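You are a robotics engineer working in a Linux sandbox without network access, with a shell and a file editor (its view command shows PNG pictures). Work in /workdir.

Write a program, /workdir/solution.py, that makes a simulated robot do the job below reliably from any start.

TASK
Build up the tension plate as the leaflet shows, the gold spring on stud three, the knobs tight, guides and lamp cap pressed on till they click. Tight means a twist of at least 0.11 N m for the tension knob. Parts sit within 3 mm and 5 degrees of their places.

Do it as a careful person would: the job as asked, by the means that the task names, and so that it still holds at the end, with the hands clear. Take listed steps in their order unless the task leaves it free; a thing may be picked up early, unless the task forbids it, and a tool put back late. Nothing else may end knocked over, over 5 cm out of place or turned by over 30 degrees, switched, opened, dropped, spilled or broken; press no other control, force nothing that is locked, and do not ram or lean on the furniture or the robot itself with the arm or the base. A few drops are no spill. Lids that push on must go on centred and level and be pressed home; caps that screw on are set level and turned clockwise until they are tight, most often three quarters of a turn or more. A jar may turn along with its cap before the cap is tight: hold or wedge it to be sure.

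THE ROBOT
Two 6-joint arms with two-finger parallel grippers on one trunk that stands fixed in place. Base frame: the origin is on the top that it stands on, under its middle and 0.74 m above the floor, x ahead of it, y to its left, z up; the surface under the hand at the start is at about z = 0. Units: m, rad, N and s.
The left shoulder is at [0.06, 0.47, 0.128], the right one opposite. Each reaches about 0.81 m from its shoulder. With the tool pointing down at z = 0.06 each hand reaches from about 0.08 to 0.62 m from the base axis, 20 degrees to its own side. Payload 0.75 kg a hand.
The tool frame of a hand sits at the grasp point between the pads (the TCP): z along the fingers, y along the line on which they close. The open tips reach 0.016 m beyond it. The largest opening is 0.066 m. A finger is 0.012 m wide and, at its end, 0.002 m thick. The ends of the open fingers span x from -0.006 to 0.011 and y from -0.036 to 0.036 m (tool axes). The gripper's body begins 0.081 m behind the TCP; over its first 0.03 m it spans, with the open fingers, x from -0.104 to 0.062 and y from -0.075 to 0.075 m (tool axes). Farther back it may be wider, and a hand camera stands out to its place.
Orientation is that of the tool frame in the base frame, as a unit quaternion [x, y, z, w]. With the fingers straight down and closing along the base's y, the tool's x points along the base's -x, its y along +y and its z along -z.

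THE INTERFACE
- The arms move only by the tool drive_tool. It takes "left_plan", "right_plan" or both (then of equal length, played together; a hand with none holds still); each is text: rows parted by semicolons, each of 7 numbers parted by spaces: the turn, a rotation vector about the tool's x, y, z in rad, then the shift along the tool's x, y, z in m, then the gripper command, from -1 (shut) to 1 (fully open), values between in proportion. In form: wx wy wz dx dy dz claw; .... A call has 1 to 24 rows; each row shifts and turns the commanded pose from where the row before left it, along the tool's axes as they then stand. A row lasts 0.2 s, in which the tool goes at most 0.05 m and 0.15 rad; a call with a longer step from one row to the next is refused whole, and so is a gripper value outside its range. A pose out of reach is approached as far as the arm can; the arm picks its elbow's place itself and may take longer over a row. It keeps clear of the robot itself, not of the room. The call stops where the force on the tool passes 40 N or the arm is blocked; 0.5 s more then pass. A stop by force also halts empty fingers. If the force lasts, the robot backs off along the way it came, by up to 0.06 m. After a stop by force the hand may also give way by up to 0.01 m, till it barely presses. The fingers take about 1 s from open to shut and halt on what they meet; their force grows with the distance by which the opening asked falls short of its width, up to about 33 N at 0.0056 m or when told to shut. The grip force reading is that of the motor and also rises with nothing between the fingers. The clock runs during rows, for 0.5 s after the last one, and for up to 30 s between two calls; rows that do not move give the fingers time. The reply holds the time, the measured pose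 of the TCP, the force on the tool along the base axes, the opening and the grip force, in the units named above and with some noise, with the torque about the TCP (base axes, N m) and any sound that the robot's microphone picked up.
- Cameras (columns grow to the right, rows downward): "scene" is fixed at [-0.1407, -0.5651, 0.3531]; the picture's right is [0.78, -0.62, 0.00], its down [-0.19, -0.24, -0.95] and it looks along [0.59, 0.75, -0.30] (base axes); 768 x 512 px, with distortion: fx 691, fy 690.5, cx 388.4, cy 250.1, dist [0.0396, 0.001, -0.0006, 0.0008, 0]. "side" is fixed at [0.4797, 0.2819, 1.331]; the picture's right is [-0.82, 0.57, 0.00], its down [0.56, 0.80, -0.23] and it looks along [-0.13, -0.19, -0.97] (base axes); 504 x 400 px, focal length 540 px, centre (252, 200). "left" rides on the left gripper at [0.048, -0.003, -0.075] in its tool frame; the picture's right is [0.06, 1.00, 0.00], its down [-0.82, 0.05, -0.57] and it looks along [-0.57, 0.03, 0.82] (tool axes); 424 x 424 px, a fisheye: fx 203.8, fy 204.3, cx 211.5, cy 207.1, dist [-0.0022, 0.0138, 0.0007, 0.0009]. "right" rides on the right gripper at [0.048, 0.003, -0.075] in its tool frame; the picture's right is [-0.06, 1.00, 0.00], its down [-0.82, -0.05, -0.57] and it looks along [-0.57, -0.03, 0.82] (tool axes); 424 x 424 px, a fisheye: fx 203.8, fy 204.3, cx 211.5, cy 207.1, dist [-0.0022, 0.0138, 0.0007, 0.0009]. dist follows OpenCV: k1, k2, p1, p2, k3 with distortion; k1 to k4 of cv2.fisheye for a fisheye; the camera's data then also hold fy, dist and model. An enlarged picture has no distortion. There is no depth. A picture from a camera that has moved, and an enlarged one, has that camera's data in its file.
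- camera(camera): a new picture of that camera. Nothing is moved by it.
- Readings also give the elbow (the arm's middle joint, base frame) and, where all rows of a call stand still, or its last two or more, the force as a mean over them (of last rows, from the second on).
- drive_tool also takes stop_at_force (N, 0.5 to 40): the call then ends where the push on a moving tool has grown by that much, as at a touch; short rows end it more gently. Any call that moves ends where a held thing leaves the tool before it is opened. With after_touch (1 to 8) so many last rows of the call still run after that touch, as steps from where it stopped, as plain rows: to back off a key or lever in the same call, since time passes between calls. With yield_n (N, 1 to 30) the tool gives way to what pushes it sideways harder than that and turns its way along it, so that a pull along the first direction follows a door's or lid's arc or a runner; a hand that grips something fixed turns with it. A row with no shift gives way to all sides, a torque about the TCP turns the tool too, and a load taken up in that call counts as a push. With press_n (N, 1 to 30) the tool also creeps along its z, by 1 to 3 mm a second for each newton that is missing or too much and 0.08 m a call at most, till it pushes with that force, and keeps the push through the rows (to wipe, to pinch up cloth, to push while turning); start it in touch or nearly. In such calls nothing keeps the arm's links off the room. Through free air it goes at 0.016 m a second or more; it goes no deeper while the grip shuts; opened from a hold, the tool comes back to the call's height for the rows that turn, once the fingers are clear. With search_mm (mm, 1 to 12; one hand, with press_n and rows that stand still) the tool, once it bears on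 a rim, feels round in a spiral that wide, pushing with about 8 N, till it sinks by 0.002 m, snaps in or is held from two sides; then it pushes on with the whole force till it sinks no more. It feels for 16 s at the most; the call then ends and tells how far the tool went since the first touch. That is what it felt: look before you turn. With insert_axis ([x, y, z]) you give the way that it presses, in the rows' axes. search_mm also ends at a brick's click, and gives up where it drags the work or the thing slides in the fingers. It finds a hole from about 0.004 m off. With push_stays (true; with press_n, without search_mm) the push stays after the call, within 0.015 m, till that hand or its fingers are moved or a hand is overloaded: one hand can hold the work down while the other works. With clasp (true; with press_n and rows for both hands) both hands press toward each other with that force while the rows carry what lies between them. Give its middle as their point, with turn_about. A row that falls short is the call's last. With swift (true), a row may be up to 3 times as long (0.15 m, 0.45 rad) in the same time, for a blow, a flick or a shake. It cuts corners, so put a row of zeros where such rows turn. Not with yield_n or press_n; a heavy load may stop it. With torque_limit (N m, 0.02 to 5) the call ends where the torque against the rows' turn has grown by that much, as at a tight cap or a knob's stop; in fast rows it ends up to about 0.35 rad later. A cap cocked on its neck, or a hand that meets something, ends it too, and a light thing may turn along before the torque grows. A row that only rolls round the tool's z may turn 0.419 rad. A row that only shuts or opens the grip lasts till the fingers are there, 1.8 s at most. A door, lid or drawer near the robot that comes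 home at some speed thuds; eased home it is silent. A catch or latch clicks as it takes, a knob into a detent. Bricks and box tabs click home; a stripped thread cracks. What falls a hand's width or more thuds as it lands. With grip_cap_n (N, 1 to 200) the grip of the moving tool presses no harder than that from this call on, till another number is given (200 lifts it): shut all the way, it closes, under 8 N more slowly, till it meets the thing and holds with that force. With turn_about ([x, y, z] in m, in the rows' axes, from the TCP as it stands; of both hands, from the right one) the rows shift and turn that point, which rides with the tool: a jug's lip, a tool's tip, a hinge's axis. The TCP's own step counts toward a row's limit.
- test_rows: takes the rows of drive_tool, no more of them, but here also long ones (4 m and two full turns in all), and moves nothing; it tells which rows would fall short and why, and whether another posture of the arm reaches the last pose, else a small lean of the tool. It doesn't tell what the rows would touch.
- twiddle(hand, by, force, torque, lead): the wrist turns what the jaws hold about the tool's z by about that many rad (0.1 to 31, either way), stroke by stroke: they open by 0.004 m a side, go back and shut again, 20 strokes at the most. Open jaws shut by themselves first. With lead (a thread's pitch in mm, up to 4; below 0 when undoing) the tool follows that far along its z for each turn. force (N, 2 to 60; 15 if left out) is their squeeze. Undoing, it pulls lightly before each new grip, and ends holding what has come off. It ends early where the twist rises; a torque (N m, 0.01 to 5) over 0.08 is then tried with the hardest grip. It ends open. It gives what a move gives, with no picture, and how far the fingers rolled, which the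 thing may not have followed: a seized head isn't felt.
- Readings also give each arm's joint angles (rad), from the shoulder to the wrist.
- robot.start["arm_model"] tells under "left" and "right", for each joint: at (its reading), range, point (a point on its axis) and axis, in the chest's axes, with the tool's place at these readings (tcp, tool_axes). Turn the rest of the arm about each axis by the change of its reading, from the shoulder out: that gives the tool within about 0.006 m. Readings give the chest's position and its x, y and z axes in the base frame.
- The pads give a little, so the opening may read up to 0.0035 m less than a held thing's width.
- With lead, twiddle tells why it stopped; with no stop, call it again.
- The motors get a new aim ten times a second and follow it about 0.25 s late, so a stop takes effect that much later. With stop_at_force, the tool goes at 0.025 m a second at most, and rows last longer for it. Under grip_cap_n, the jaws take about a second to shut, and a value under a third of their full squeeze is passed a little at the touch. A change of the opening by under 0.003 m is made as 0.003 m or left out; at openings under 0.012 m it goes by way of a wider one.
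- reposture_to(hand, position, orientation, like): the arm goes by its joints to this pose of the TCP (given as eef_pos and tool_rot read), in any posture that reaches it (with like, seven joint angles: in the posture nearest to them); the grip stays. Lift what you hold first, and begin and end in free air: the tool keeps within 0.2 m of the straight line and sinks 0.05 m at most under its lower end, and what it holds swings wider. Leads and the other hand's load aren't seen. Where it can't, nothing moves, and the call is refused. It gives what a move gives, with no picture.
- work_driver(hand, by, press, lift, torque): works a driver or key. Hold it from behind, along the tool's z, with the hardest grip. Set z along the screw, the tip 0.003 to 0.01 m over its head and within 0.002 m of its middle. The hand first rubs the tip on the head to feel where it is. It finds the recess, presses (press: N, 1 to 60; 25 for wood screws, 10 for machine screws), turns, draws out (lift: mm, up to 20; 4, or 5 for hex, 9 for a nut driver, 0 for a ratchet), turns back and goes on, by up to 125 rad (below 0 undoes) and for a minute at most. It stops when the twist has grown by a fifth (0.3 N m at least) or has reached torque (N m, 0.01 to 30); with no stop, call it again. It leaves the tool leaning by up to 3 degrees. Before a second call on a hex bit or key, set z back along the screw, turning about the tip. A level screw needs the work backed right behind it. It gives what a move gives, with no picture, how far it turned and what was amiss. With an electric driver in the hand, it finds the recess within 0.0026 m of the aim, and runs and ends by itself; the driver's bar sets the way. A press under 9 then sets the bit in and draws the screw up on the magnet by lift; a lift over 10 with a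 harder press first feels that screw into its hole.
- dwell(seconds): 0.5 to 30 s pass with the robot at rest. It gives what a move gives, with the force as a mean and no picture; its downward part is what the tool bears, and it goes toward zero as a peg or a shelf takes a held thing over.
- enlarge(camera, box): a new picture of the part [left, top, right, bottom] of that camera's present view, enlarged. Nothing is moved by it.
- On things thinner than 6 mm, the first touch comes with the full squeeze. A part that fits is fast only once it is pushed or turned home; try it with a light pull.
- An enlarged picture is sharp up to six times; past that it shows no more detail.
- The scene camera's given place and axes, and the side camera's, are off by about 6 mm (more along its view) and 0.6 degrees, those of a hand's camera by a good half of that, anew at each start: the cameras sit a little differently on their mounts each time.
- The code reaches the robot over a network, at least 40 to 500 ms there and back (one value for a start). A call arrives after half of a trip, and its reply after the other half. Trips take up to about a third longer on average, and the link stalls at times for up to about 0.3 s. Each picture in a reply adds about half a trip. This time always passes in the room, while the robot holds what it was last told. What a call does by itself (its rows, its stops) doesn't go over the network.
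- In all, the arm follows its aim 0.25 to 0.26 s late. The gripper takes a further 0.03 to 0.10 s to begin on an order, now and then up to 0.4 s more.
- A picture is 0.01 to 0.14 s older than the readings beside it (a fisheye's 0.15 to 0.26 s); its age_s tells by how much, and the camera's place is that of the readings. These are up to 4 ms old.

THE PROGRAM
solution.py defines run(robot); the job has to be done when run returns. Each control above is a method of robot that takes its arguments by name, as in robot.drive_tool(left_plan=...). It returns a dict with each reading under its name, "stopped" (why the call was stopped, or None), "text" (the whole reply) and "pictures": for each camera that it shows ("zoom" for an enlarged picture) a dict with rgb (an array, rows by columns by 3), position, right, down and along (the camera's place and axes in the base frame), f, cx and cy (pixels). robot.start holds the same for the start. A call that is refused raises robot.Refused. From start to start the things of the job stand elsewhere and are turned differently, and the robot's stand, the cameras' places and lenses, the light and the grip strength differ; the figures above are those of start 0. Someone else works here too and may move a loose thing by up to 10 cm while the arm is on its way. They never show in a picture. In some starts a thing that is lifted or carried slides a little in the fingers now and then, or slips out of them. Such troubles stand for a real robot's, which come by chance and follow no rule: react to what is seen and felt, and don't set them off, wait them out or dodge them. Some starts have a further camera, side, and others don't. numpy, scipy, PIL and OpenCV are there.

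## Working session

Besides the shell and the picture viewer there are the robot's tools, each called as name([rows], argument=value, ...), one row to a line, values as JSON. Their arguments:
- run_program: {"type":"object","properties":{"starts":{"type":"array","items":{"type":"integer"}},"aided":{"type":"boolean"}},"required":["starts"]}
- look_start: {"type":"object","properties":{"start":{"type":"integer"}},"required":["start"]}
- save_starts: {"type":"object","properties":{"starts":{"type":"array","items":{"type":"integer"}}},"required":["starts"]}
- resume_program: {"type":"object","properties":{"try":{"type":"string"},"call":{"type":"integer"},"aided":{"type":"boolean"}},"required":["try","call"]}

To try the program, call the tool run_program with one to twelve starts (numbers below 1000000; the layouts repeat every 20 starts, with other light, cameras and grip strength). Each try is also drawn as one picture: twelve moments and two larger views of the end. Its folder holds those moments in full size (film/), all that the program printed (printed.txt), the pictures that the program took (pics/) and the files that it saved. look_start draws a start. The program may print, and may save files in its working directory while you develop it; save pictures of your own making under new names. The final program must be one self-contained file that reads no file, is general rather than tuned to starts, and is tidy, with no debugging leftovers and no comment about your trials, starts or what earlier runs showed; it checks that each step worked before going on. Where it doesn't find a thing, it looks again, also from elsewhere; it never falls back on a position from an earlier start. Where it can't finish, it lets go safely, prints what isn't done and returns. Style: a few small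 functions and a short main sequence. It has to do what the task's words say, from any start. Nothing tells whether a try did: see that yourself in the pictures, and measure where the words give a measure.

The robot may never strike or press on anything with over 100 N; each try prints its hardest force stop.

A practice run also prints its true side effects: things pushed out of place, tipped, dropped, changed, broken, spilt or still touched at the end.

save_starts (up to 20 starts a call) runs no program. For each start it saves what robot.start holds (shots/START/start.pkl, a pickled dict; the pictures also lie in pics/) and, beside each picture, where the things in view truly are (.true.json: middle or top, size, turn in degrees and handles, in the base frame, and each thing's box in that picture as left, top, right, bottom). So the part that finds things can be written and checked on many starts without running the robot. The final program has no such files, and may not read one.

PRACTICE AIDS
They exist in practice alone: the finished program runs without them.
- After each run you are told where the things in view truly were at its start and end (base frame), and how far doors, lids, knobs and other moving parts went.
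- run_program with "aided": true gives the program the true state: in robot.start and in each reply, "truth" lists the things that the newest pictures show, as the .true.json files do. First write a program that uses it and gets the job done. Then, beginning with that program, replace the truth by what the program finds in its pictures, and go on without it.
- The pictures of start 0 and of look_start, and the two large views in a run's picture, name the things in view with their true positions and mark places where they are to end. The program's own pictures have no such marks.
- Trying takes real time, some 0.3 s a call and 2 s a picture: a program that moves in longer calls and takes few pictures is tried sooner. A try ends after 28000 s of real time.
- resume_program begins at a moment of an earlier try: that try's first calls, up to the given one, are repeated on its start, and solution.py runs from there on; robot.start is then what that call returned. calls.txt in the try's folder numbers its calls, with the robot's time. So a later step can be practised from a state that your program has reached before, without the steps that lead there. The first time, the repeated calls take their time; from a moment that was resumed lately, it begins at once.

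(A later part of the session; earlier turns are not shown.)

View /workdir/tmp/o.png

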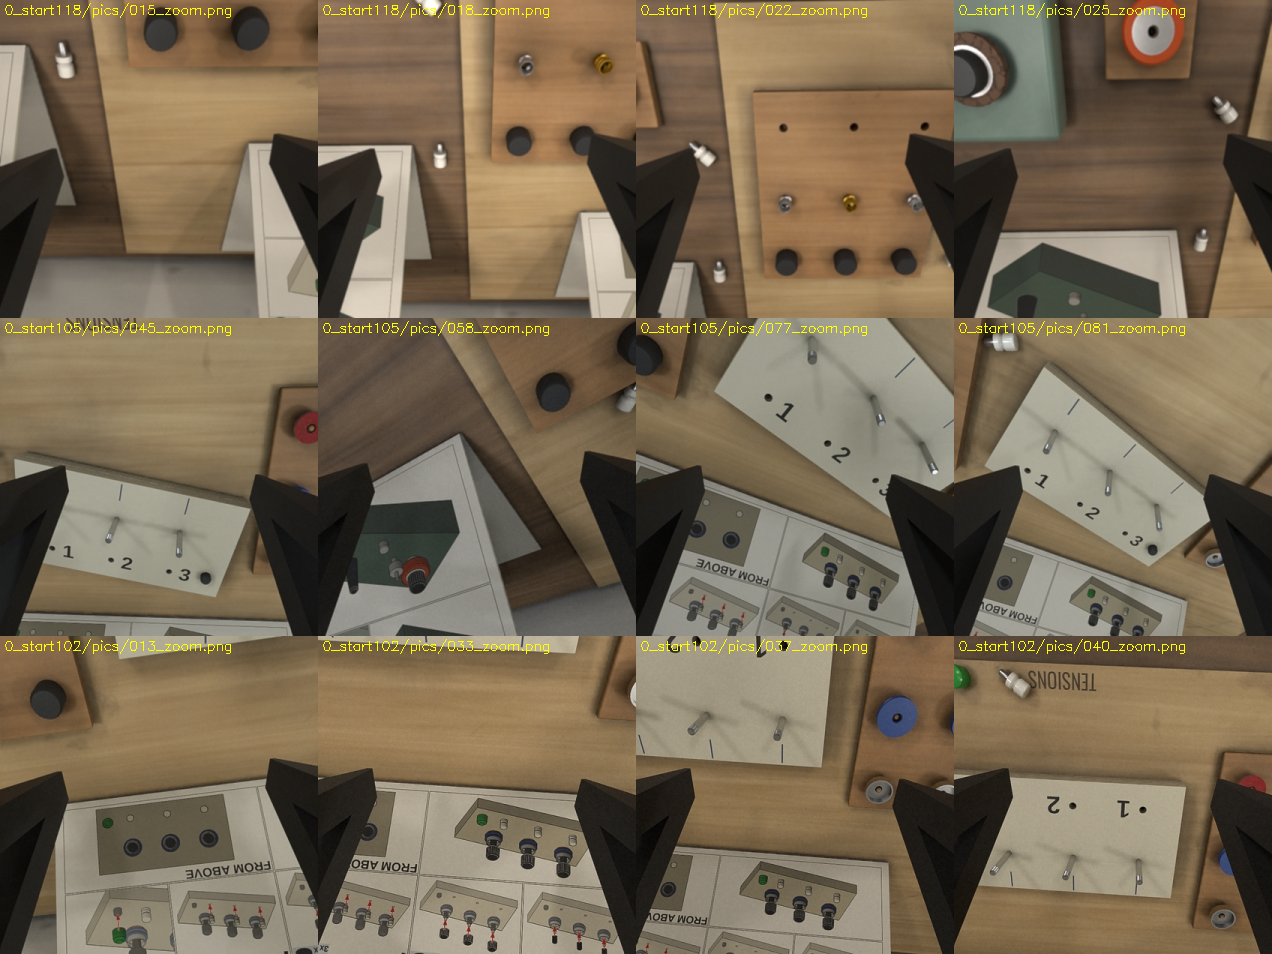

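```bash
cd /workdir && ls dev tmp && wc -l dev/*.py && cat build.sh && cat dev/a_geom.py dev/b_arm.py
```

```text
dev:
a_geom.py
b_arm.py
c_fit.py
d_calib.py
e_parts.py
exp1.py
exp10.py
exp11.py
exp2.py
exp3.py
exp4.py
exp5.py
exp6.py
exp7.py
exp8.py
exp9.py
f_plan.py
g_hand.py
h_job.py
kin0.py
kin1.py
vis0.py
vis1.py
x_dbg.py
y_exp.py

tmp:
Ts.pkl
a.png
an1.py
an2.py
an3.py
an4.py
an5.py
an6.py
an7.py
an8.py
an9.py
b.png
c1.png
c1.py
c1.txt
c13.png
c2.png
c2.py
c6.png
calib.pkl
d7.py
dev_bak1
dev_bak2
dev_bak3
f1.py
f2.py
j1.py
j2.py
k1.py
k2.py
lib.py
mont.py
o.png
o1.png
o2.png
o3.png
order.py
p1.py
p2.py
p3.py
p4.py
p5.py
p6.py
p7.py
plot.py
q1.py
q2.py
q3.py
q4.py
r1.py
r2.py
s1.py
s2.py
s3.py
se.py
sl.py
sp.py
sp2.py
sp3.py
sp4.py
sp5.py
t1.py
t2.py
t3.py
t4.py
t5.py
t6.py
t7.py
t8.py
t9.py
top.png
    98 dev/a_geom.py
   322 dev/b_arm.py
   138 dev/c_fit.py
   113 dev/d_calib.py
   201 dev/e_parts.py
    11 dev/exp1.py
    57 dev/exp10.py
    16 dev/exp11.py
    37 dev/exp2.py
    13 dev/exp3.py
    27 dev/exp4.py
    65 dev/exp5.py
    43 dev/exp6.py
    11 dev/exp7.py
    22 dev/exp8.py
    25 dev/exp9.py
   192 dev/f_plan.py
   220 dev/g_hand.py
   307 dev/h_job.py
    61 dev/kin0.py
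   107 dev/kin1.py
    16 dev/vis0.py
    59 dev/vis1.py
    87 dev/x_dbg.py
    16 dev/y_exp.py
  2264 total
#!/bin/bash
cat dev/[a-h]_*.py dev/x_dbg.py "$@" > solution.py && python3 -m py_compile solution.py
from collections import namedtuple
from itertools import cycle, product

import cv2
import numpy as np
from scipy.spatial.transform import Rotation

UP = np.array([0., 0., 1.])
DOWN = np.diag([-1., 1., -1.])      # tool axes with the fingers straight down
GRIP = np.array([.0034, 0., .016])  # middle of the fingertips in the tool frame
YAWS = np.arange(-12, 12) * np.pi / 12


# ---------------------------------------------------------------- geometry

def frame(R=None, p=(0, 0, 0)):
    T = np.eye(4)
    if R is not None:
        T[:3, :3] = R
    T[:3, 3] = p
    return T


def rot(v):
    return cv2.Rodrigues(np.asarray(v, float))[0]


def rotvec(R):
    return Rotation.from_matrix(R).as_rotvec()


def inv(T):
    return frame(T[:3, :3].T, -T[:3, :3].T @ T[:3, 3])


def carry(T, points):
    """Points given in the frame T, in its parent's frame; T may be a stack of poses."""
    if T.ndim > 2:
        return points @ T[..., :3, :3].swapaxes(-1, -2) + T[..., None, :3, 3]
    return np.asarray(points) @ T[:3, :3].T + T[:3, 3]


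def nudge(T, x):
    """T shifted by x[:3] and turned by x[3:] in its own axes."""
    return T @ frame(rot(x[3:6]), x[:3])


def gap(A, B):
    """The nudge that takes A to B."""
    D = inv(A) @ B
    return np.r_[D[:3, 3], rotvec(D[:3, :3])]


def raised(T, height):
    return frame(p=UP * height) @ T


def turned(T, v, about):
    """T turned by the base-frame rotation vector v about a base-frame point."""
    R = rot(v)
    return frame(R, about - R @ about) @ T


def unit(v):
    return v / (np.linalg.norm(v, axis=-1, keepdims=True) + 1e-12)


def angle(a, b):
    return np.arctan2(np.linalg.norm(np.cross(a, b)), np.dot(a, b))


def flat_distance(a, b):
    return np.linalg.norm((np.asarray(a) - b)[..., :2], axis=-1)


def hanging(p, yaw=0., pitch=0.):
    """Tool pose with the fingers down at p."""
    return frame(rot(UP * yaw) @ DOWN @ rot([0, pitch, 0]), p)


def cube(middle, half):
    return middle + half * np.array(list(product((-1, 1), repeat=3)))


def spread(shift, turn):
    """Covariance of a pose that is uncertain by these shifts and turns."""
    return np.diag(np.r_[np.ones(3) * shift, np.ones(3) * turn] ** 2)


def solve(residual, x, steps=4):
    """Gauss-Newton on a vector of residuals; returns x and its information matrix."""
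    for _ in range(steps):
        r = residual(x)
        J = np.array([(residual(x + 1e-6 * e) - r) / 1e-6 for e in np.eye(len(x))]).T
        x = x - np.linalg.solve(J.T @ J, J.T @ r)
    return x, J.T @ J


# ---------------------------------------------------------------- pictures

class View:
    """One picture of a hand camera, with the joint readings it was taken at."""

    def __init__(self, arm, picture):
        self.arm, self.lens = arm, picture
        self.rgb = cv2.GaussianBlur(picture['rgb'].astype(np.float32), (0, 0), .6)
        self.read = arm.ik(camera_pose(picture) @ inv(arm.given_mount), arm.read)

    @property
    def tool(self):
        return self.arm.fk(self.read + self.arm.offset)

    @property
    def eye(self):
        return self.tool @ self.arm.mount

    def sample(self, uv, image=None):
        image = self.rgb if image is None else image
        at = np.asarray(uv, np.float32).reshape(-1, uv.shape[-2], 2)
        out = cv2.remap(image, at[..., 0], at[..., 1], cv2.INTER_CUBIC, borderMode=cv2.BORDER_REPLICATE)
        return out.reshape(uv.shape[:-1] + image.shape[2:])

    def shows(self, P):
        uv = project(self.lens, P)
        size = np.array(self.rgb.shape[1::-1])
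        return np.all((uv > 4) & (uv < size - 5), axis=-1) & (unit(P)[..., 2] > .5)

    def plan(self, T, xs, ys):
        """The picture spread on the xy plane of the base-frame pose T, and where it is valid."""
        X, Y = np.meshgrid(xs, ys)
        P = carry(inv(self.eye) @ T, np.dstack([X, Y, 0 * X]))
        return self.sample(project(self.lens, P)), self.shows(P)


def camera_pose(picture):
    axes = np.array([picture['right'], picture['down'], picture['along']]).T
    return frame(Rotation.from_matrix(axes).as_matrix(), picture['position'])


def project(lens, P):
    """Pixels of camera-frame points."""
    centre = [lens['cx'], lens['cy']]
    if lens.get('model') != 'fisheye':
        return P[..., :2] / np.maximum(P[..., 2:], 1e-6) * lens['f'] + centre
    r = np.linalg.norm(P[..., :2], axis=-1, keepdims=True) + 1e-12
    t = np.arctan2(r, P[..., 2:])
    t = t * (1 + sum(k * t ** (2 * i + 2) for i, k in enumerate(lens['dist'])))
    return P[..., :2] / r * t * [lens['f'], lens['fy']] + centre


# ---------------------------------------------------------------- arms

JOINTS = [0, 1, 3, 4, 5, 6]
SLACK = np.array([4, 10, 5, 4, 3, 5]) * 1e-3  # how far friction lets each joint trail its command
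STIFFNESS = np.array([80, 265, 227, 60, 90, 15])  # of each joint, N m per rad
UPPER_ARM, FOREARM, HAND = .3058, .3, .2
STRETCH = .599                                 # longest distance from shoulder to wrist
SAFE = .125                                    # TCP height at which a held part clears the work
BODY = np.array([[x, y, z] for z in (-.081, -.14) for side in (-1, 1) for x, y in
                 [(-.104, .03 * side), (-.07, .03 * side), (-.03, .075 * side), (.03, .075 * side), (.062, .03 * side),
                  (.083 * side - .021, 0)]])


def finger_points(opening, backs):
    """Points on the outside of the fingers at these distances from their tips, in the tool frame."""
    return np.array([GRIP + [(.005 + .25 * back) * i, (opening / 2 + .002 + .4 * back) * j, -back]
                     for back in backs for i in (-1, 1) for j in (-1, 0, 1)])


def room_around(T):
    """How far the gripper's body stays from the leaflets, the trunk, the bench and the clutter at its ends."""
    x, y, z = np.moveaxis(carry(T, BODY), -1, 0)
    return np.min([.53 + .25 * z - x, np.hypot(x, y) - .06, z - .035, np.maximum(.33 - np.abs(y), z - .07)], (0, -1))


class Arm:
    """An arm, moved in true poses: its readings corrected by the calibrated joint offsets."""

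    def __init__(self, robot, side):
        self.robot, self.side, self.sign = robot, side, 1 if side == 'left' else -1
        model, chest = robot.start['arm_model'][side], np.array(robot.start['chest position'])
        self.home = np.array(model['at'])[JOINTS]
        self.points = np.array(model['point'])[JOINTS] + chest
        self.axes = unit(np.array(model['axis'])[JOINTS])
        self.limits = np.array(model['range'])[JOINTS]
        axes = Rotation.from_matrix(np.array(model['tool_axes']).T).as_matrix()
        self.home_tool = frame(axes, model['tcp'] + chest)
        self.shoulder = self.points[1]
        self.mirror = np.array([-self.sign, 1, 1, -self.sign, 1, -self.sign])
        self.lens = robot.start['pictures'][side]
        self.given_mount = self.mount = inv(self.home_tool) @ camera_pose(self.lens)
        self.offset, self.lead, self.claw = np.zeros(6), np.zeros(6), 1.
        self.load, self.clicks = None, 0
        self.note(robot.start)

    def fk(self, q, jacobian=False):
        T, axes, points = np.eye(4), [], []
        for axis, point, turn in zip(self.axes, self.points, q - self.home):
            axes.append(T[:3, :3] @ axis)
            points.append(carry(T, point))
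            R = rot(axis * turn)
            T = T @ frame(R, point - R @ point)
        T = T @ self.home_tool
        if not jacobian:
            return T
        return T, np.vstack([np.cross(axes, T[:3, 3] - points).T, np.transpose(axes)])

    def ik(self, T, q):
        for _ in range(60):
            F, J = self.fk(q, True)
            miss = np.r_[T[:3, 3] - F[:3, 3], rotvec(T[:3, :3] @ F[:3, :3].T)]
            if np.abs(miss).max() < 1e-6:
                break
            step = np.linalg.solve(J.T @ J + 1e-7 * np.eye(6), J.T @ miss)
            q = q + step * min(1, .3 / np.abs(step).max())
        return q

    def wrist(self, T):
        return T[..., :3, 3] - HAND * T[..., :3, 2] - self.shoulder

    def leaned(self, T, reach=STRETCH, about=GRIP):
        """T, leaned about one of its points just so far that the wrist is within reach of the shoulder."""
        tips = carry(T, about)
        for _ in range(200):
            if np.linalg.norm(self.wrist(T)) <= reach:
                break
            T = turned(T, .004 * unit(np.cross(T[:3, 2], tips - self.shoulder)), tips)
        return T

    def rough_postures(self, poses):
        """The elbow-up joint angles of an ideal arm for a stack of poses."""
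        x, y, z = self.wrist(poses).T
        bend = np.arccos(np.clip((x * x + y * y + z * z - UPPER_ARM ** 2 - FOREARM ** 2) / (2 * UPPER_ARM * FOREARM), -1, 1))
        heading = np.arctan2(y, x)
        pitch = np.arctan2(np.hypot(x, y), z) + np.arctan2(UPPER_ARM * np.sin(bend), FOREARM + UPPER_ARM * np.cos(bend))
        M = Rotation.from_euler('ZY', np.c_[heading, pitch]).inv().as_matrix() @ poses[:, :3, :3]
        return np.c_[heading, pitch - bend - .196, bend + .196, np.arctan2(M[:, 1, 2], M[:, 0, 2]),
                     np.arccos(np.clip(M[:, 2, 2], -1, 1)), np.arctan2(M[:, 2, 1], -M[:, 2, 0])] * self.mirror

    def allows(self, q, margin):
        read = q - self.offset
        inside = np.all((read > self.limits[:, 0] + margin) & (read < self.limits[:, 1] - margin), axis=-1)
        return inside & (q[..., 4] > .15 + margin) & (np.abs(q[..., 3]) < 2.1 - margin)

    def posture(self, T):
        """The joint angles for T, or None if it is out of reach."""
        if np.linalg.norm(self.wrist(T)) > STRETCH + 1e-4:
            return None
        q = self.ik(T, self.rough_postures(T[None])[0])
        return q if self.allows(q, .03) and np.abs(gap(self.fk(q), T)).max() < 1e-4 else None

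    def strain(self, poses):
        """How hard each pose is for this arm: 0 is easy, and it is infinite out of reach."""
        stretch, q = np.linalg.norm(self.wrist(poses), axis=-1), self.rough_postures(poses)
        cost = np.maximum(stretch - .54, 0) / .01 + np.maximum(stretch - .575, 0) / .002 + np.maximum(.8 - q[:, 4], 0) / .08
        return np.where((stretch < .594) & self.allows(q, .25), cost, np.inf)

    def note(self, reply):
        self.reply = reply
        self.clicks += 'snap' in str(reply.get('heard'))
        T = frame(Rotation.from_quat(self.reading('tool_rot')).as_matrix(), self.reading('eef_pos'))
        self.read = self.ik(T, np.array(self.reading('joint angles'))[JOINTS])

    def reading(self, name):
        return self.reply[f'{self.side}_{name}']

    @property
    def q(self):
        return self.read + self.offset

    @property
    def pose(self):
        return self.fk(self.q)

    @property
    def wrench(self):
        return np.r_[self.reply.get(f'{self.side}_mean force', self.reading('ft_force')), self.reading('moment')]

    def push(self, way=-UP):
        """The force with which the hand bears this way."""
        return -way @ self.reading('ft_force')

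    def drive(self, rows, hold=0, **options):
        """Play rows of (turn, shift) and then stand still for `hold` rows."""
        rows = list(rows) + [np.zeros(6)] * hold
        plan = ';'.join(' '.join(f'{x:.4f}' for x in (*row, self.claw)) for row in rows)
        self.note(self.robot.drive_tool(**{f'{self.side}_plan': plan}, **options))
        if self.load is not None and 'left the tool' in str(self.reply['stopped']):
            raise Trouble(f'a part slipped out of the {self.side} hand')
        return self.reply['stopped']

    def follow(self, path, **options):
        """Go through a list of postures, leading each joint by its friction."""
        for first in range(0, len(path), 22):
            command, last, lead, rows = self.fk(self.read + self.lead), self.read, self.lead.copy(), []
            for q in path[first:first + 22]:
                q = q - self.offset
                lead += np.clip(4 * np.abs(q - last) / SLACK, 0, 1) * (.9 * SLACK * np.sign(q - last) - lead)
                step, last = gap(command, self.fk(q + lead)), q
                step = np.round(step / max(1, np.linalg.norm(step[:3]) / .049, np.linalg.norm(step[3:]) / .148), 4)
                command = nudge(command, step)
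                rows.append(np.roll(step, 3))
            stopped = self.drive(rows, hold=2 * (first + 22 >= len(path)), **options)
            self.lead = np.clip(last + lead - self.read, -SLACK, SLACK) * (not stopped)
            if stopped:
                return stopped

    def line(self, start, goal):
        """Postures that take the TCP straight from one posture to another."""
        a, b = self.fk(start)[:3, 3], self.fk(goal)[:3, 3]
        turn = np.abs(goal - start)
        n = int(max(np.linalg.norm(b - a) / .03, turn.sum() / .17, turn.max() / .09)) + 1
        path = []
        for t in np.arange(1, n) / n:
            q = start + (goal - start) * t
            path.append(self.ik(self.leaned(frame(self.fk(q)[:3, :3], a + (b - a) * t)), q))
        return path + [goal]

    def path(self, *poses):
        """Postures that lead through the poses on straight lines."""
        path = [self.q]
        for T in poses:
            q = self.posture(self.leaned(T))
            if q is None:
                raise Trouble(f'a pose is out of the {self.side} arm\'s reach')
            path += self.line(path[-1], q)
        return path[1:]

    def move(self, *poses):
        self.must(self.follow(self.path(*poses)))

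    def travel(self, T):
        """Go to T by way of a height that clears everything on the bench."""
        here = self.pose
        ends = [raised(P, max(SAFE - P[2, 3], 0)) for P in (here, T)]
        path = self.path(*ends, T)
        if min(room_around(self.fk(q)) for q in path) < min(0, room_around(here), room_around(T)) - .002:
            inner = [frame(P[:3, :3], np.clip(P[:3, 3], [.23, -1, .17], [.4, 1, 1])) for P in ends]
            path = self.path(ends[0], *inner, ends[1], T)
        self.must(self.follow(path))

    def must(self, stopped):
        if stopped:
            raise Trouble(f'the {self.side} arm was {stopped}')

    def shift(self, by, rows=1, hold=1, **options):
        """Move the TCP by a small base-frame vector without any commanded turn."""
        _, true = self.fk(self.q, True)
        T, read = self.fk(self.read, True)
        turn = np.linalg.solve(np.vstack([true[:3], read[3:]]), np.r_[by, 0, 0, 0])
        step = T[:3, :3].T @ read[:3] @ turn
        aim = self.read + self.lead + turn
        steps = np.diff(np.round(np.outer(np.arange(rows + 1) / rows, step), 4), axis=0)
        stopped = self.drive([np.r_[0, 0, 0, s] for s in steps], hold, **options)
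        self.lead = np.clip(aim - self.read, -SLACK, SLACK) * (not stopped)
        return stopped

    def close_in(self, point, goal, gaps, force=None, way=-UP):
        """Bring a point of the tool frame along `way` to each of these gaps (mm) from the goal, steering as it goes.
        Tells whether it met a resistance of this force."""
        free, options = self.push(way), {'stop_at_force': force} if force else {}
        for left in gaps:
            miss = goal - carry(self.pose, point)
            ahead, aside = max(miss @ way - left / 1000, 0), miss - way * (miss @ way)
            if ahead > .0006 or np.linalg.norm(aside) > .0007:
                if self.shift(way * ahead + .7 * aside, rows=2, **options) or self.push(way) - free > (force or 15):
                    return True
        return False

    def bear(self, force, point, free, sink=0.):
        """Press straight down at a point of the tool frame with this force above the `free` wrench, and go `sink`
        deeper if the work gives way. This is commanded by the joint torques that it takes, since a plain command
        downward would also push sideways."""
        T, J = self.fk(self.read, True)
        wanted = free + force * np.r_[UP, np.cross(T[:3, :3] @ point, UP)]
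        turn = J.T @ (self.wrench - wanted) / STIFFNESS + np.linalg.solve(J, [0, 0, -sink, 0, 0, 0])
        self.lead = np.zeros(6)
        return self.drive([np.roll(gap(T, self.fk(self.read + turn)), 3) / 3] * 3, hold=3)

    def creep(self, force, way, **options):
        """Creep along a base-frame direction until the hand bears with this force."""
        self.lead = np.zeros(6)
        self.drive([], hold=8, press_n=force, insert_axis=(way @ self.pose[:3, :3]).tolist(), **options)

    def roll(self, by, step=.4, sink=0., **options):
        rows = int(abs(by) / step) + 1
        return self.drive([np.r_[0, 0, by, 0, 0, sink] / rows] * rows, hold=2, **options)

    def withdraw(self, by):
        """Leave along a base-frame vector, slowly at first."""
        self.move(*(frame(p=by * t) @ self.pose for t in (.04, .08, .14, .22, .35, .6, 1)))

    def set_jaws(self, opening, force=200):
        self.claw = float(np.clip(opening / .033 - 1, -1, 1))
        rest, self.lead = gap(self.fk(self.read + self.lead), self.fk(self.read)), np.zeros(6)
        self.drive([np.roll(rest, 3)], hold=6, grip_cap_n=force)
        return self.reading('opening')

    def park(self):
        rest = hanging([.3, .45 * self.sign, .26])
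        if np.linalg.norm(gap(self.pose, rest)[:3]) > .03:
            self.travel(rest)

    def look(self, points=None, margin=6):
        """A picture: the whole view, or enlarged on these base-frame points."""
        if points is None:
            view = View(self, self.robot.camera(camera=self.side)['pictures'][self.side])
        else:
            uv = project(self.lens, carry(inv(self.pose @ self.mount), points))
            middle, half = (uv.min(0) + uv.max(0)) / 2, max(np.ptp(uv, axis=0).max() / 2 + margin, 30)
            box = np.clip([*(middle - half), *(middle + half)], 0, 424)
            view = View(self, self.robot.enlarge(camera=self.side, box=box.tolist())['pictures']['zoom'])
        self.lead, self.read = np.clip(self.lead + self.read - view.read, -SLACK, SLACK), view.read
        return view


class Trouble(Exception):
    """A step did not go as planned."""
```

```bash
cd /workdir && cat dev/c_fit.py dev/d_calib.py
```

```text
# ---------------------------------------------------------------- fitting shapes to pictures

def edge_normals(view, T, points, tangents):
    uv = project(view.lens, carry(T, points))
    along = unit(project(view.lens, carry(T, points + 1e-5 * tangents)) - uv)
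    return uv, np.c_[-along[:, 1], along[:, 0]]


def fit_edges(view, T, edges, strength, doubt, windows, swell=.1):
    """Refine the camera-frame pose T of a shape on the edges seen near its outline.

    edges(T) gives outline points and tangents, strength(inner, outer) rates a colour step, doubt is the
    covariance of T and swell how many pixels too large or small the shape may look. Returns the pose,
    its covariance and, for each outline point, whether an edge lies on it."""
    start, x, prior = T, np.zeros(7), np.linalg.cholesky(np.linalg.inv(doubt)).T
    for window in windows:
        points, tangents = edges(T)
        uv, normals = edge_normals(view, T, points, tangents)
        s = np.arange(-window - 2, window + 2.01, .5)
        colours = view.sample(uv[:, None] + (s[None, :, None] + x[6]) * normals[:, None])
        rating = strength(colours[:, :-4], colours[:, 4:])
        best = np.clip((rating * (1 - .3 * (s[2:-2] / window) ** 2)).argmax(1), 1, len(s) - 6)
        a, m, c = (rating[np.arange(len(best)), best + k] for k in (-1, 0, 1))
        reach = x[6] + s[best + 2] + .25 * np.clip((a - c) / np.minimum(a - 2 * m + c, -1e-6), -2, 2)
        found = (m > 1) & (m >= np.maximum(a, c)) & view.shows(carry(T, points))
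        seen = uv + normals * reach[:, None]

        def miss(x):
            return ((project(view.lens, carry(nudge(start, x), points)) - seen) * normals).sum(1) + x[6]

        for scale in (window / 2, window / 4, window / 6, window / 6):
            weight = found / np.sqrt(1 + (miss(x) / scale) ** 2) / (window / 3)
            x, information = solve(lambda x: np.r_[miss(x) * weight, prior @ x[:6], x[6] / swell], x, 1)
        T = nudge(start, x)
    return T, np.linalg.inv(information)[:6, :6], found & (np.abs(miss(x)) < windows[-1] / 3)


def finger_edges(opening):
    """The end and the far edge of both pads, in the tool frame."""
    points, tangents, t = [], [], np.linspace(.15, .85, 14)[:, None]
    for side in (-1, 1):
        y = side * (opening / 2 - .0001)
        corners = np.array([[.0083, y, .016], [-.0015, y, .016], [-.0049, y + side * .0009, .006]])
        for a, b in zip(corners, corners[1:]):
            points.append(a + (b - a) * t)
            tangents.append(np.tile(side * (b - a), (len(t), 1)))
    return np.vstack(points), unit(np.vstack(tangents))


def finger_step(inner, outer):
    return np.log((outer.max(-1) + 10) / (inner.max(-1) + 10)) / .15


def measure_mount(arm):
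    """Find where the hand's camera truly sits from the fingertips it sees, if they are clear enough."""
    points, tangents = finger_edges(arm.reading('opening'))
    view, T = arm.look(carry(arm.pose, points), 20), inv(arm.given_mount)
    normals = 4 * edge_normals(view, T, points, tangents)[1]
    shifts = np.mgrid[-10:11, -10:11, -14:15:2].reshape(3, -1).T * .001
    uv = project(view.lens, carry(T, points) + shifts[:, None])
    score = np.clip(finger_step(view.sample(uv - normals), view.sample(uv + normals)), 0, 5).mean(1)
    T = frame(p=shifts[score.argmax()]) @ T
    T, _, on = fit_edges(view, T, lambda _: (points, tangents), finger_step, spread(.005, 1e-5), (6, 4, 2, 2))
    if on.reshape(4, -1).mean(1).min() > .6:
        arm.mount = inv(T)


# ---------------------------------------------------------------- the plate

PLATE_TOP, PLATE_HALF = .030, np.array([.115, .06])
STUDS = np.array([[-.078, .018, 0], [-.012, .018, 0], [.054, .018, 0]])
HOLES = np.array([[-.078, -.036, 0], [-.012, -.036, 0], [.054, -.036, 0]])
LAMP = np.array([.096, -.032, 0])
STUD_HEIGHT = .042
SIDES = np.array([[1, 0, 0], [0, 1, 0], [-1, 0, 0], [0, -1, 0]])


def plate_outline():
    corners = np.array([[-1, -1, 0], [1, -1, 0], [1, 1, 0], [-1, 1, 0], [-1, -1, 0]]) * [*PLATE_HALF, 0]
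    points, tangents = [], []
    for a, b in zip(corners, corners[1:]):
        steps = np.arange(.005, np.linalg.norm(b - a) - .004, .003)[:, None]
        points.append(a + unit(b - a) * steps)
        tangents.append(np.tile(unit(b - a), (len(steps), 1)))
    return np.vstack(points), np.vstack(tangents)


RIM, RIM_ALONG = plate_outline()


def plate_step(inner, outer):
    pale = (inner[..., 2] > .66 * inner[..., 0]) & (inner[..., 2] > 60)
    return (inner[..., 2] - outer[..., 2]) / 8 * (pale & (outer.max(-1) > .3 * inner.max(-1)))


def search_plate(view, centre, span, yaws):
    """The best score and place for a pale rectangle of the plate's size on darker wood."""
    grid = np.arange(-span - .15, span + .15, .003)
    rgb, valid = view.plan(frame(p=[*centre[:2], PLATE_TOP]), grid, grid)
    pale = np.clip((rgb[..., 2] / (rgb[..., 0] + 1) - .7) / .08, -1, 1) * (valid & (rgb.max(2) > 55))
    X, Y = np.meshgrid(*[np.arange(-47, 48) * .003] * 2)
    best = (-1, 0, 0, 0)
    for yaw in yaws:
        out = np.maximum(np.abs(X * np.cos(yaw) + Y * np.sin(yaw)) - PLATE_HALF[0],
                         np.abs(Y * np.cos(yaw) - X * np.sin(yaw)) - PLATE_HALF[1])
        inner, outer = (out < 0) * (1 + 2. * (out > -.012)), (out > 0) & (out < .014)
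        pattern = (.6 * inner / inner.sum() - .4 * outer / outer.sum()).astype(np.float32)
        _, score, _, (i, j) = cv2.minMaxLoc(cv2.matchTemplate(pale.astype(np.float32), pattern, cv2.TM_CCORR))
        best = max(best, (score, centre[0] + grid[i + 47], centre[1] + grid[j + 47], yaw))
    return best[0], frame(rot(UP * best[3]), [best[1], best[2], PLATE_TOP])


def fit_plate(view, plate, doubt=spread((.02, .02, .01), .07), windows=(12, 12, 8, 5, 3, 2, 1.5, 1.5)):
    """The plate's camera-frame pose, its covariance and the share of each side that was seen."""
    T, doubt, on = fit_edges(view, inv(view.eye) @ plate, lambda _: (RIM, RIM_ALONG), plate_step, doubt, windows)
    return T, doubt, np.array([on[RIM_ALONG @ d > .5].mean() for d in SIDES])


def right_way_round(view, T):
    """T or its half turn, whichever has the dark holes and lamp stub where they belong."""
    marks = np.vstack([HOLES, LAMP, LAMP + UP * .005])
    options = [T, T @ frame(rot(UP * np.pi))]
    return min(options, key=lambda T: view.sample(project(view.lens, carry(T, marks))).mean())


def heading(T):
    return np.arctan2(T[1, 0], T[0, 0])


def rim_in_view(arm, plate, poses):
    """For each tool pose, the share of the plate's long and short sides that its camera sees past the fingers."""
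    P = np.array([carry(inv(T @ arm.mount) @ plate, RIM) for T in poses])
    u, v = np.moveaxis(project(arm.lens, P) - [arm.lens['cx'], arm.lens['cy']], -1, 0)
    seen = (np.hypot(u, v) < 195) & (v < -10)
    sides = np.array([seen[:, RIM_ALONG @ d > .5].mean(1) for d in SIDES])
    return np.minimum(sides[::2].max(0), sides[1::2].max(0))


# ---------------------------------------------------------------- calibration

STATIONS = [(.27, .45, .21, 0), (.41, .45, .21, -.2), (.41, .26, .21, -.2), (.39, .08, .21, -.2), (.31, .12, .23, -.1),
            (.24, .07, .22, .15), (.27, .26, .21, .1)]


def sweep(arm, aside=0.):
    """Pictures of this arm's half of the bench, taken this far aside from the usual places.
    The camera's mount is measured on the way if it is not yet known."""
    views, arm.claw = [], 1.
    for x, y, z, pitch in STATIONS:
        arm.travel(hanging([x - abs(aside) / 2, (y + aside) * arm.sign, z], 10 * aside * arm.sign, pitch))
        views.append(arm.look())
        if arm.mount is arm.given_mount and x < .4 and y < .3:
            measure_mount(arm)
    return views


def viewpoints(arm, plate):
    """Postures from which the arm's camera sees the whole plate past its fingers."""
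    rng, found = np.random.default_rng(0), []
    for _ in range(30000):
        lean = np.r_[rng.normal(0, .35, 2), 0]
        p = plate[:3, 3] * [1, 1, 0] + rng.uniform([-.2, -.3, .14], [.1, .3, .26])
        T = turned(hanging(p, rng.uniform(-np.pi, np.pi)), lean, p)
        P = carry(inv(T @ arm.mount) @ plate, RIM[::8])
        u, v = (project(arm.lens, P) - [arm.lens['cx'], arm.lens['cy']]).T
        clear = (np.hypot(u, v) < 185) & ((v < -42) | (np.abs(u) < 45))
        if carry(T, BODY)[:, 2].min() > .125 and clear.mean() > .9 and np.linalg.norm(lean) < .7 and P[:, 2].mean() < .33 and room_around(T) > .035:
            q = arm.posture(T)
            if q is not None and np.linalg.norm(arm.wrist(T)) < .59:
                found.append(q)
            if len(found) == 60:
                break
    return found


class Calibration:
    """Joint offsets and camera mounts of both arms and the plate's pose, fitted to views of the plate."""
    ARM = np.array([.05] * 6 + [.0004, .0004, .001] + [.007] * 3)
    SPREAD = np.r_[ARM, ARM, .05, .05, .003, .02, .02, .3]

    def __init__(self, arms, plate):
        self.arms, self.first_plate, self.plate = arms, plate, plate
        self.mounts = [arm.mount for arm in arms]
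        self.x, self.information, self.sights = np.zeros(30), np.diag(self.SPREAD ** -2.), []

    def parts(self, x, arm):
        k = self.arms.index(arm)
        mount = nudge(frame(p=GRIP), x[12 * k + 6:12 * k + 12]) @ frame(p=-GRIP) @ self.mounts[k]
        return x[12 * k:12 * k + 6], mount, nudge(self.first_plate, x[24:])

    def predict(self, x, arm, read):
        offset, mount, plate = self.parts(x, arm)
        return inv(arm.fk(read + offset) @ mount) @ plate

    def doubt(self, arm, read):
        """Covariance of the plate's pose as this arm would see it."""
        T = self.predict(self.x, arm, read)
        J = np.array([gap(T, self.predict(self.x + 1e-6 * e, arm, read)) / 1e-6 for e in np.eye(30)]).T
        return J @ np.linalg.solve(self.information, J.T)

    def misses(self, x):
        return [weight @ gap(T, self.predict(x, arm, read)) for arm, read, T, weight in self.sights]

    def add(self, view):
        """Take in a view if it shows all four sides of the plate."""
        _, guess = search_plate(view, self.plate[:3, 3], .06, heading(self.plate) + np.arange(-.2, .21, .04))
        for start in (self.plate, guess):
            T, doubt, sides = fit_plate(view, start)
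            if sides.min() > .4 and sides.mean() > .7:
                break
        else:
            return False
        noise = .5 * doubt + spread(.0002, .001)
        self.sights.append((view.arm, view.read, T, np.linalg.cholesky(np.linalg.inv(noise)).T))
        view.arm.white = np.median(view.sample(project(view.lens, carry(T, .9 * RIM))), axis=0)
        trust = np.ones(len(self.sights))
        for _ in range(3):
            self.x, self.information = solve(
                lambda x: np.r_[(np.array(self.misses(x)) * trust[:, None]).ravel(), x / self.SPREAD], self.x, 1)
            trust = 1 / np.sqrt(1 + np.square(self.misses(self.x)).sum(1) / 30)
        for arm in self.arms:
            arm.offset, arm.mount, self.plate = self.parts(self.x, arm)
        return True

    def extend(self, arm, count=8):
        """Look at the plate from the postures in which the arm is known least."""
        options, noise = viewpoints(arm, self.plate), spread(.0003, .002)
        while count and options:
            gain = [np.linalg.slogdet(self.doubt(arm, q - arm.offset) + noise)[1] for q in options]
            arm.travel(arm.fk(options.pop(int(np.argmax(gain)))))
            count -= self.add(arm.look(carry(self.plate, RIM), 25))
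        if count or np.median(np.square(self.misses(self.x)).sum(1)) > 60:
            raise Trouble('the plate could not be seen well enough to calibrate')


def find_plate(bench, views):
    """The plate's rough pose from the view that shows it best. If none shows all of it, it is looked at anew."""
    for attempt in range(6):
        found = [(*search_plate(view, [.3, .05], .36, np.arange(0, np.pi, .06)), view) for view in views]
        found.sort(key=lambda f: -f[0])
        for score, plate, view in found:
            T, _, sides = fit_plate(view, plate)
            if score > .35 and sides.min() > .3:
                P = view.eye @ right_way_round(view, T)
                return frame(rot(UP * heading(P)), [P[0, 3], P[1, 3], PLATE_TOP])
        arm, views = bench.use(bench.arms[attempt % 2]), []
        for q in viewpoints(arm, found[0][1])[attempt::20]:
            arm.travel(arm.fk(q))
            views.append(arm.look())
        views.append(found[0][2])
    raise Trouble('the plate was not found')
```

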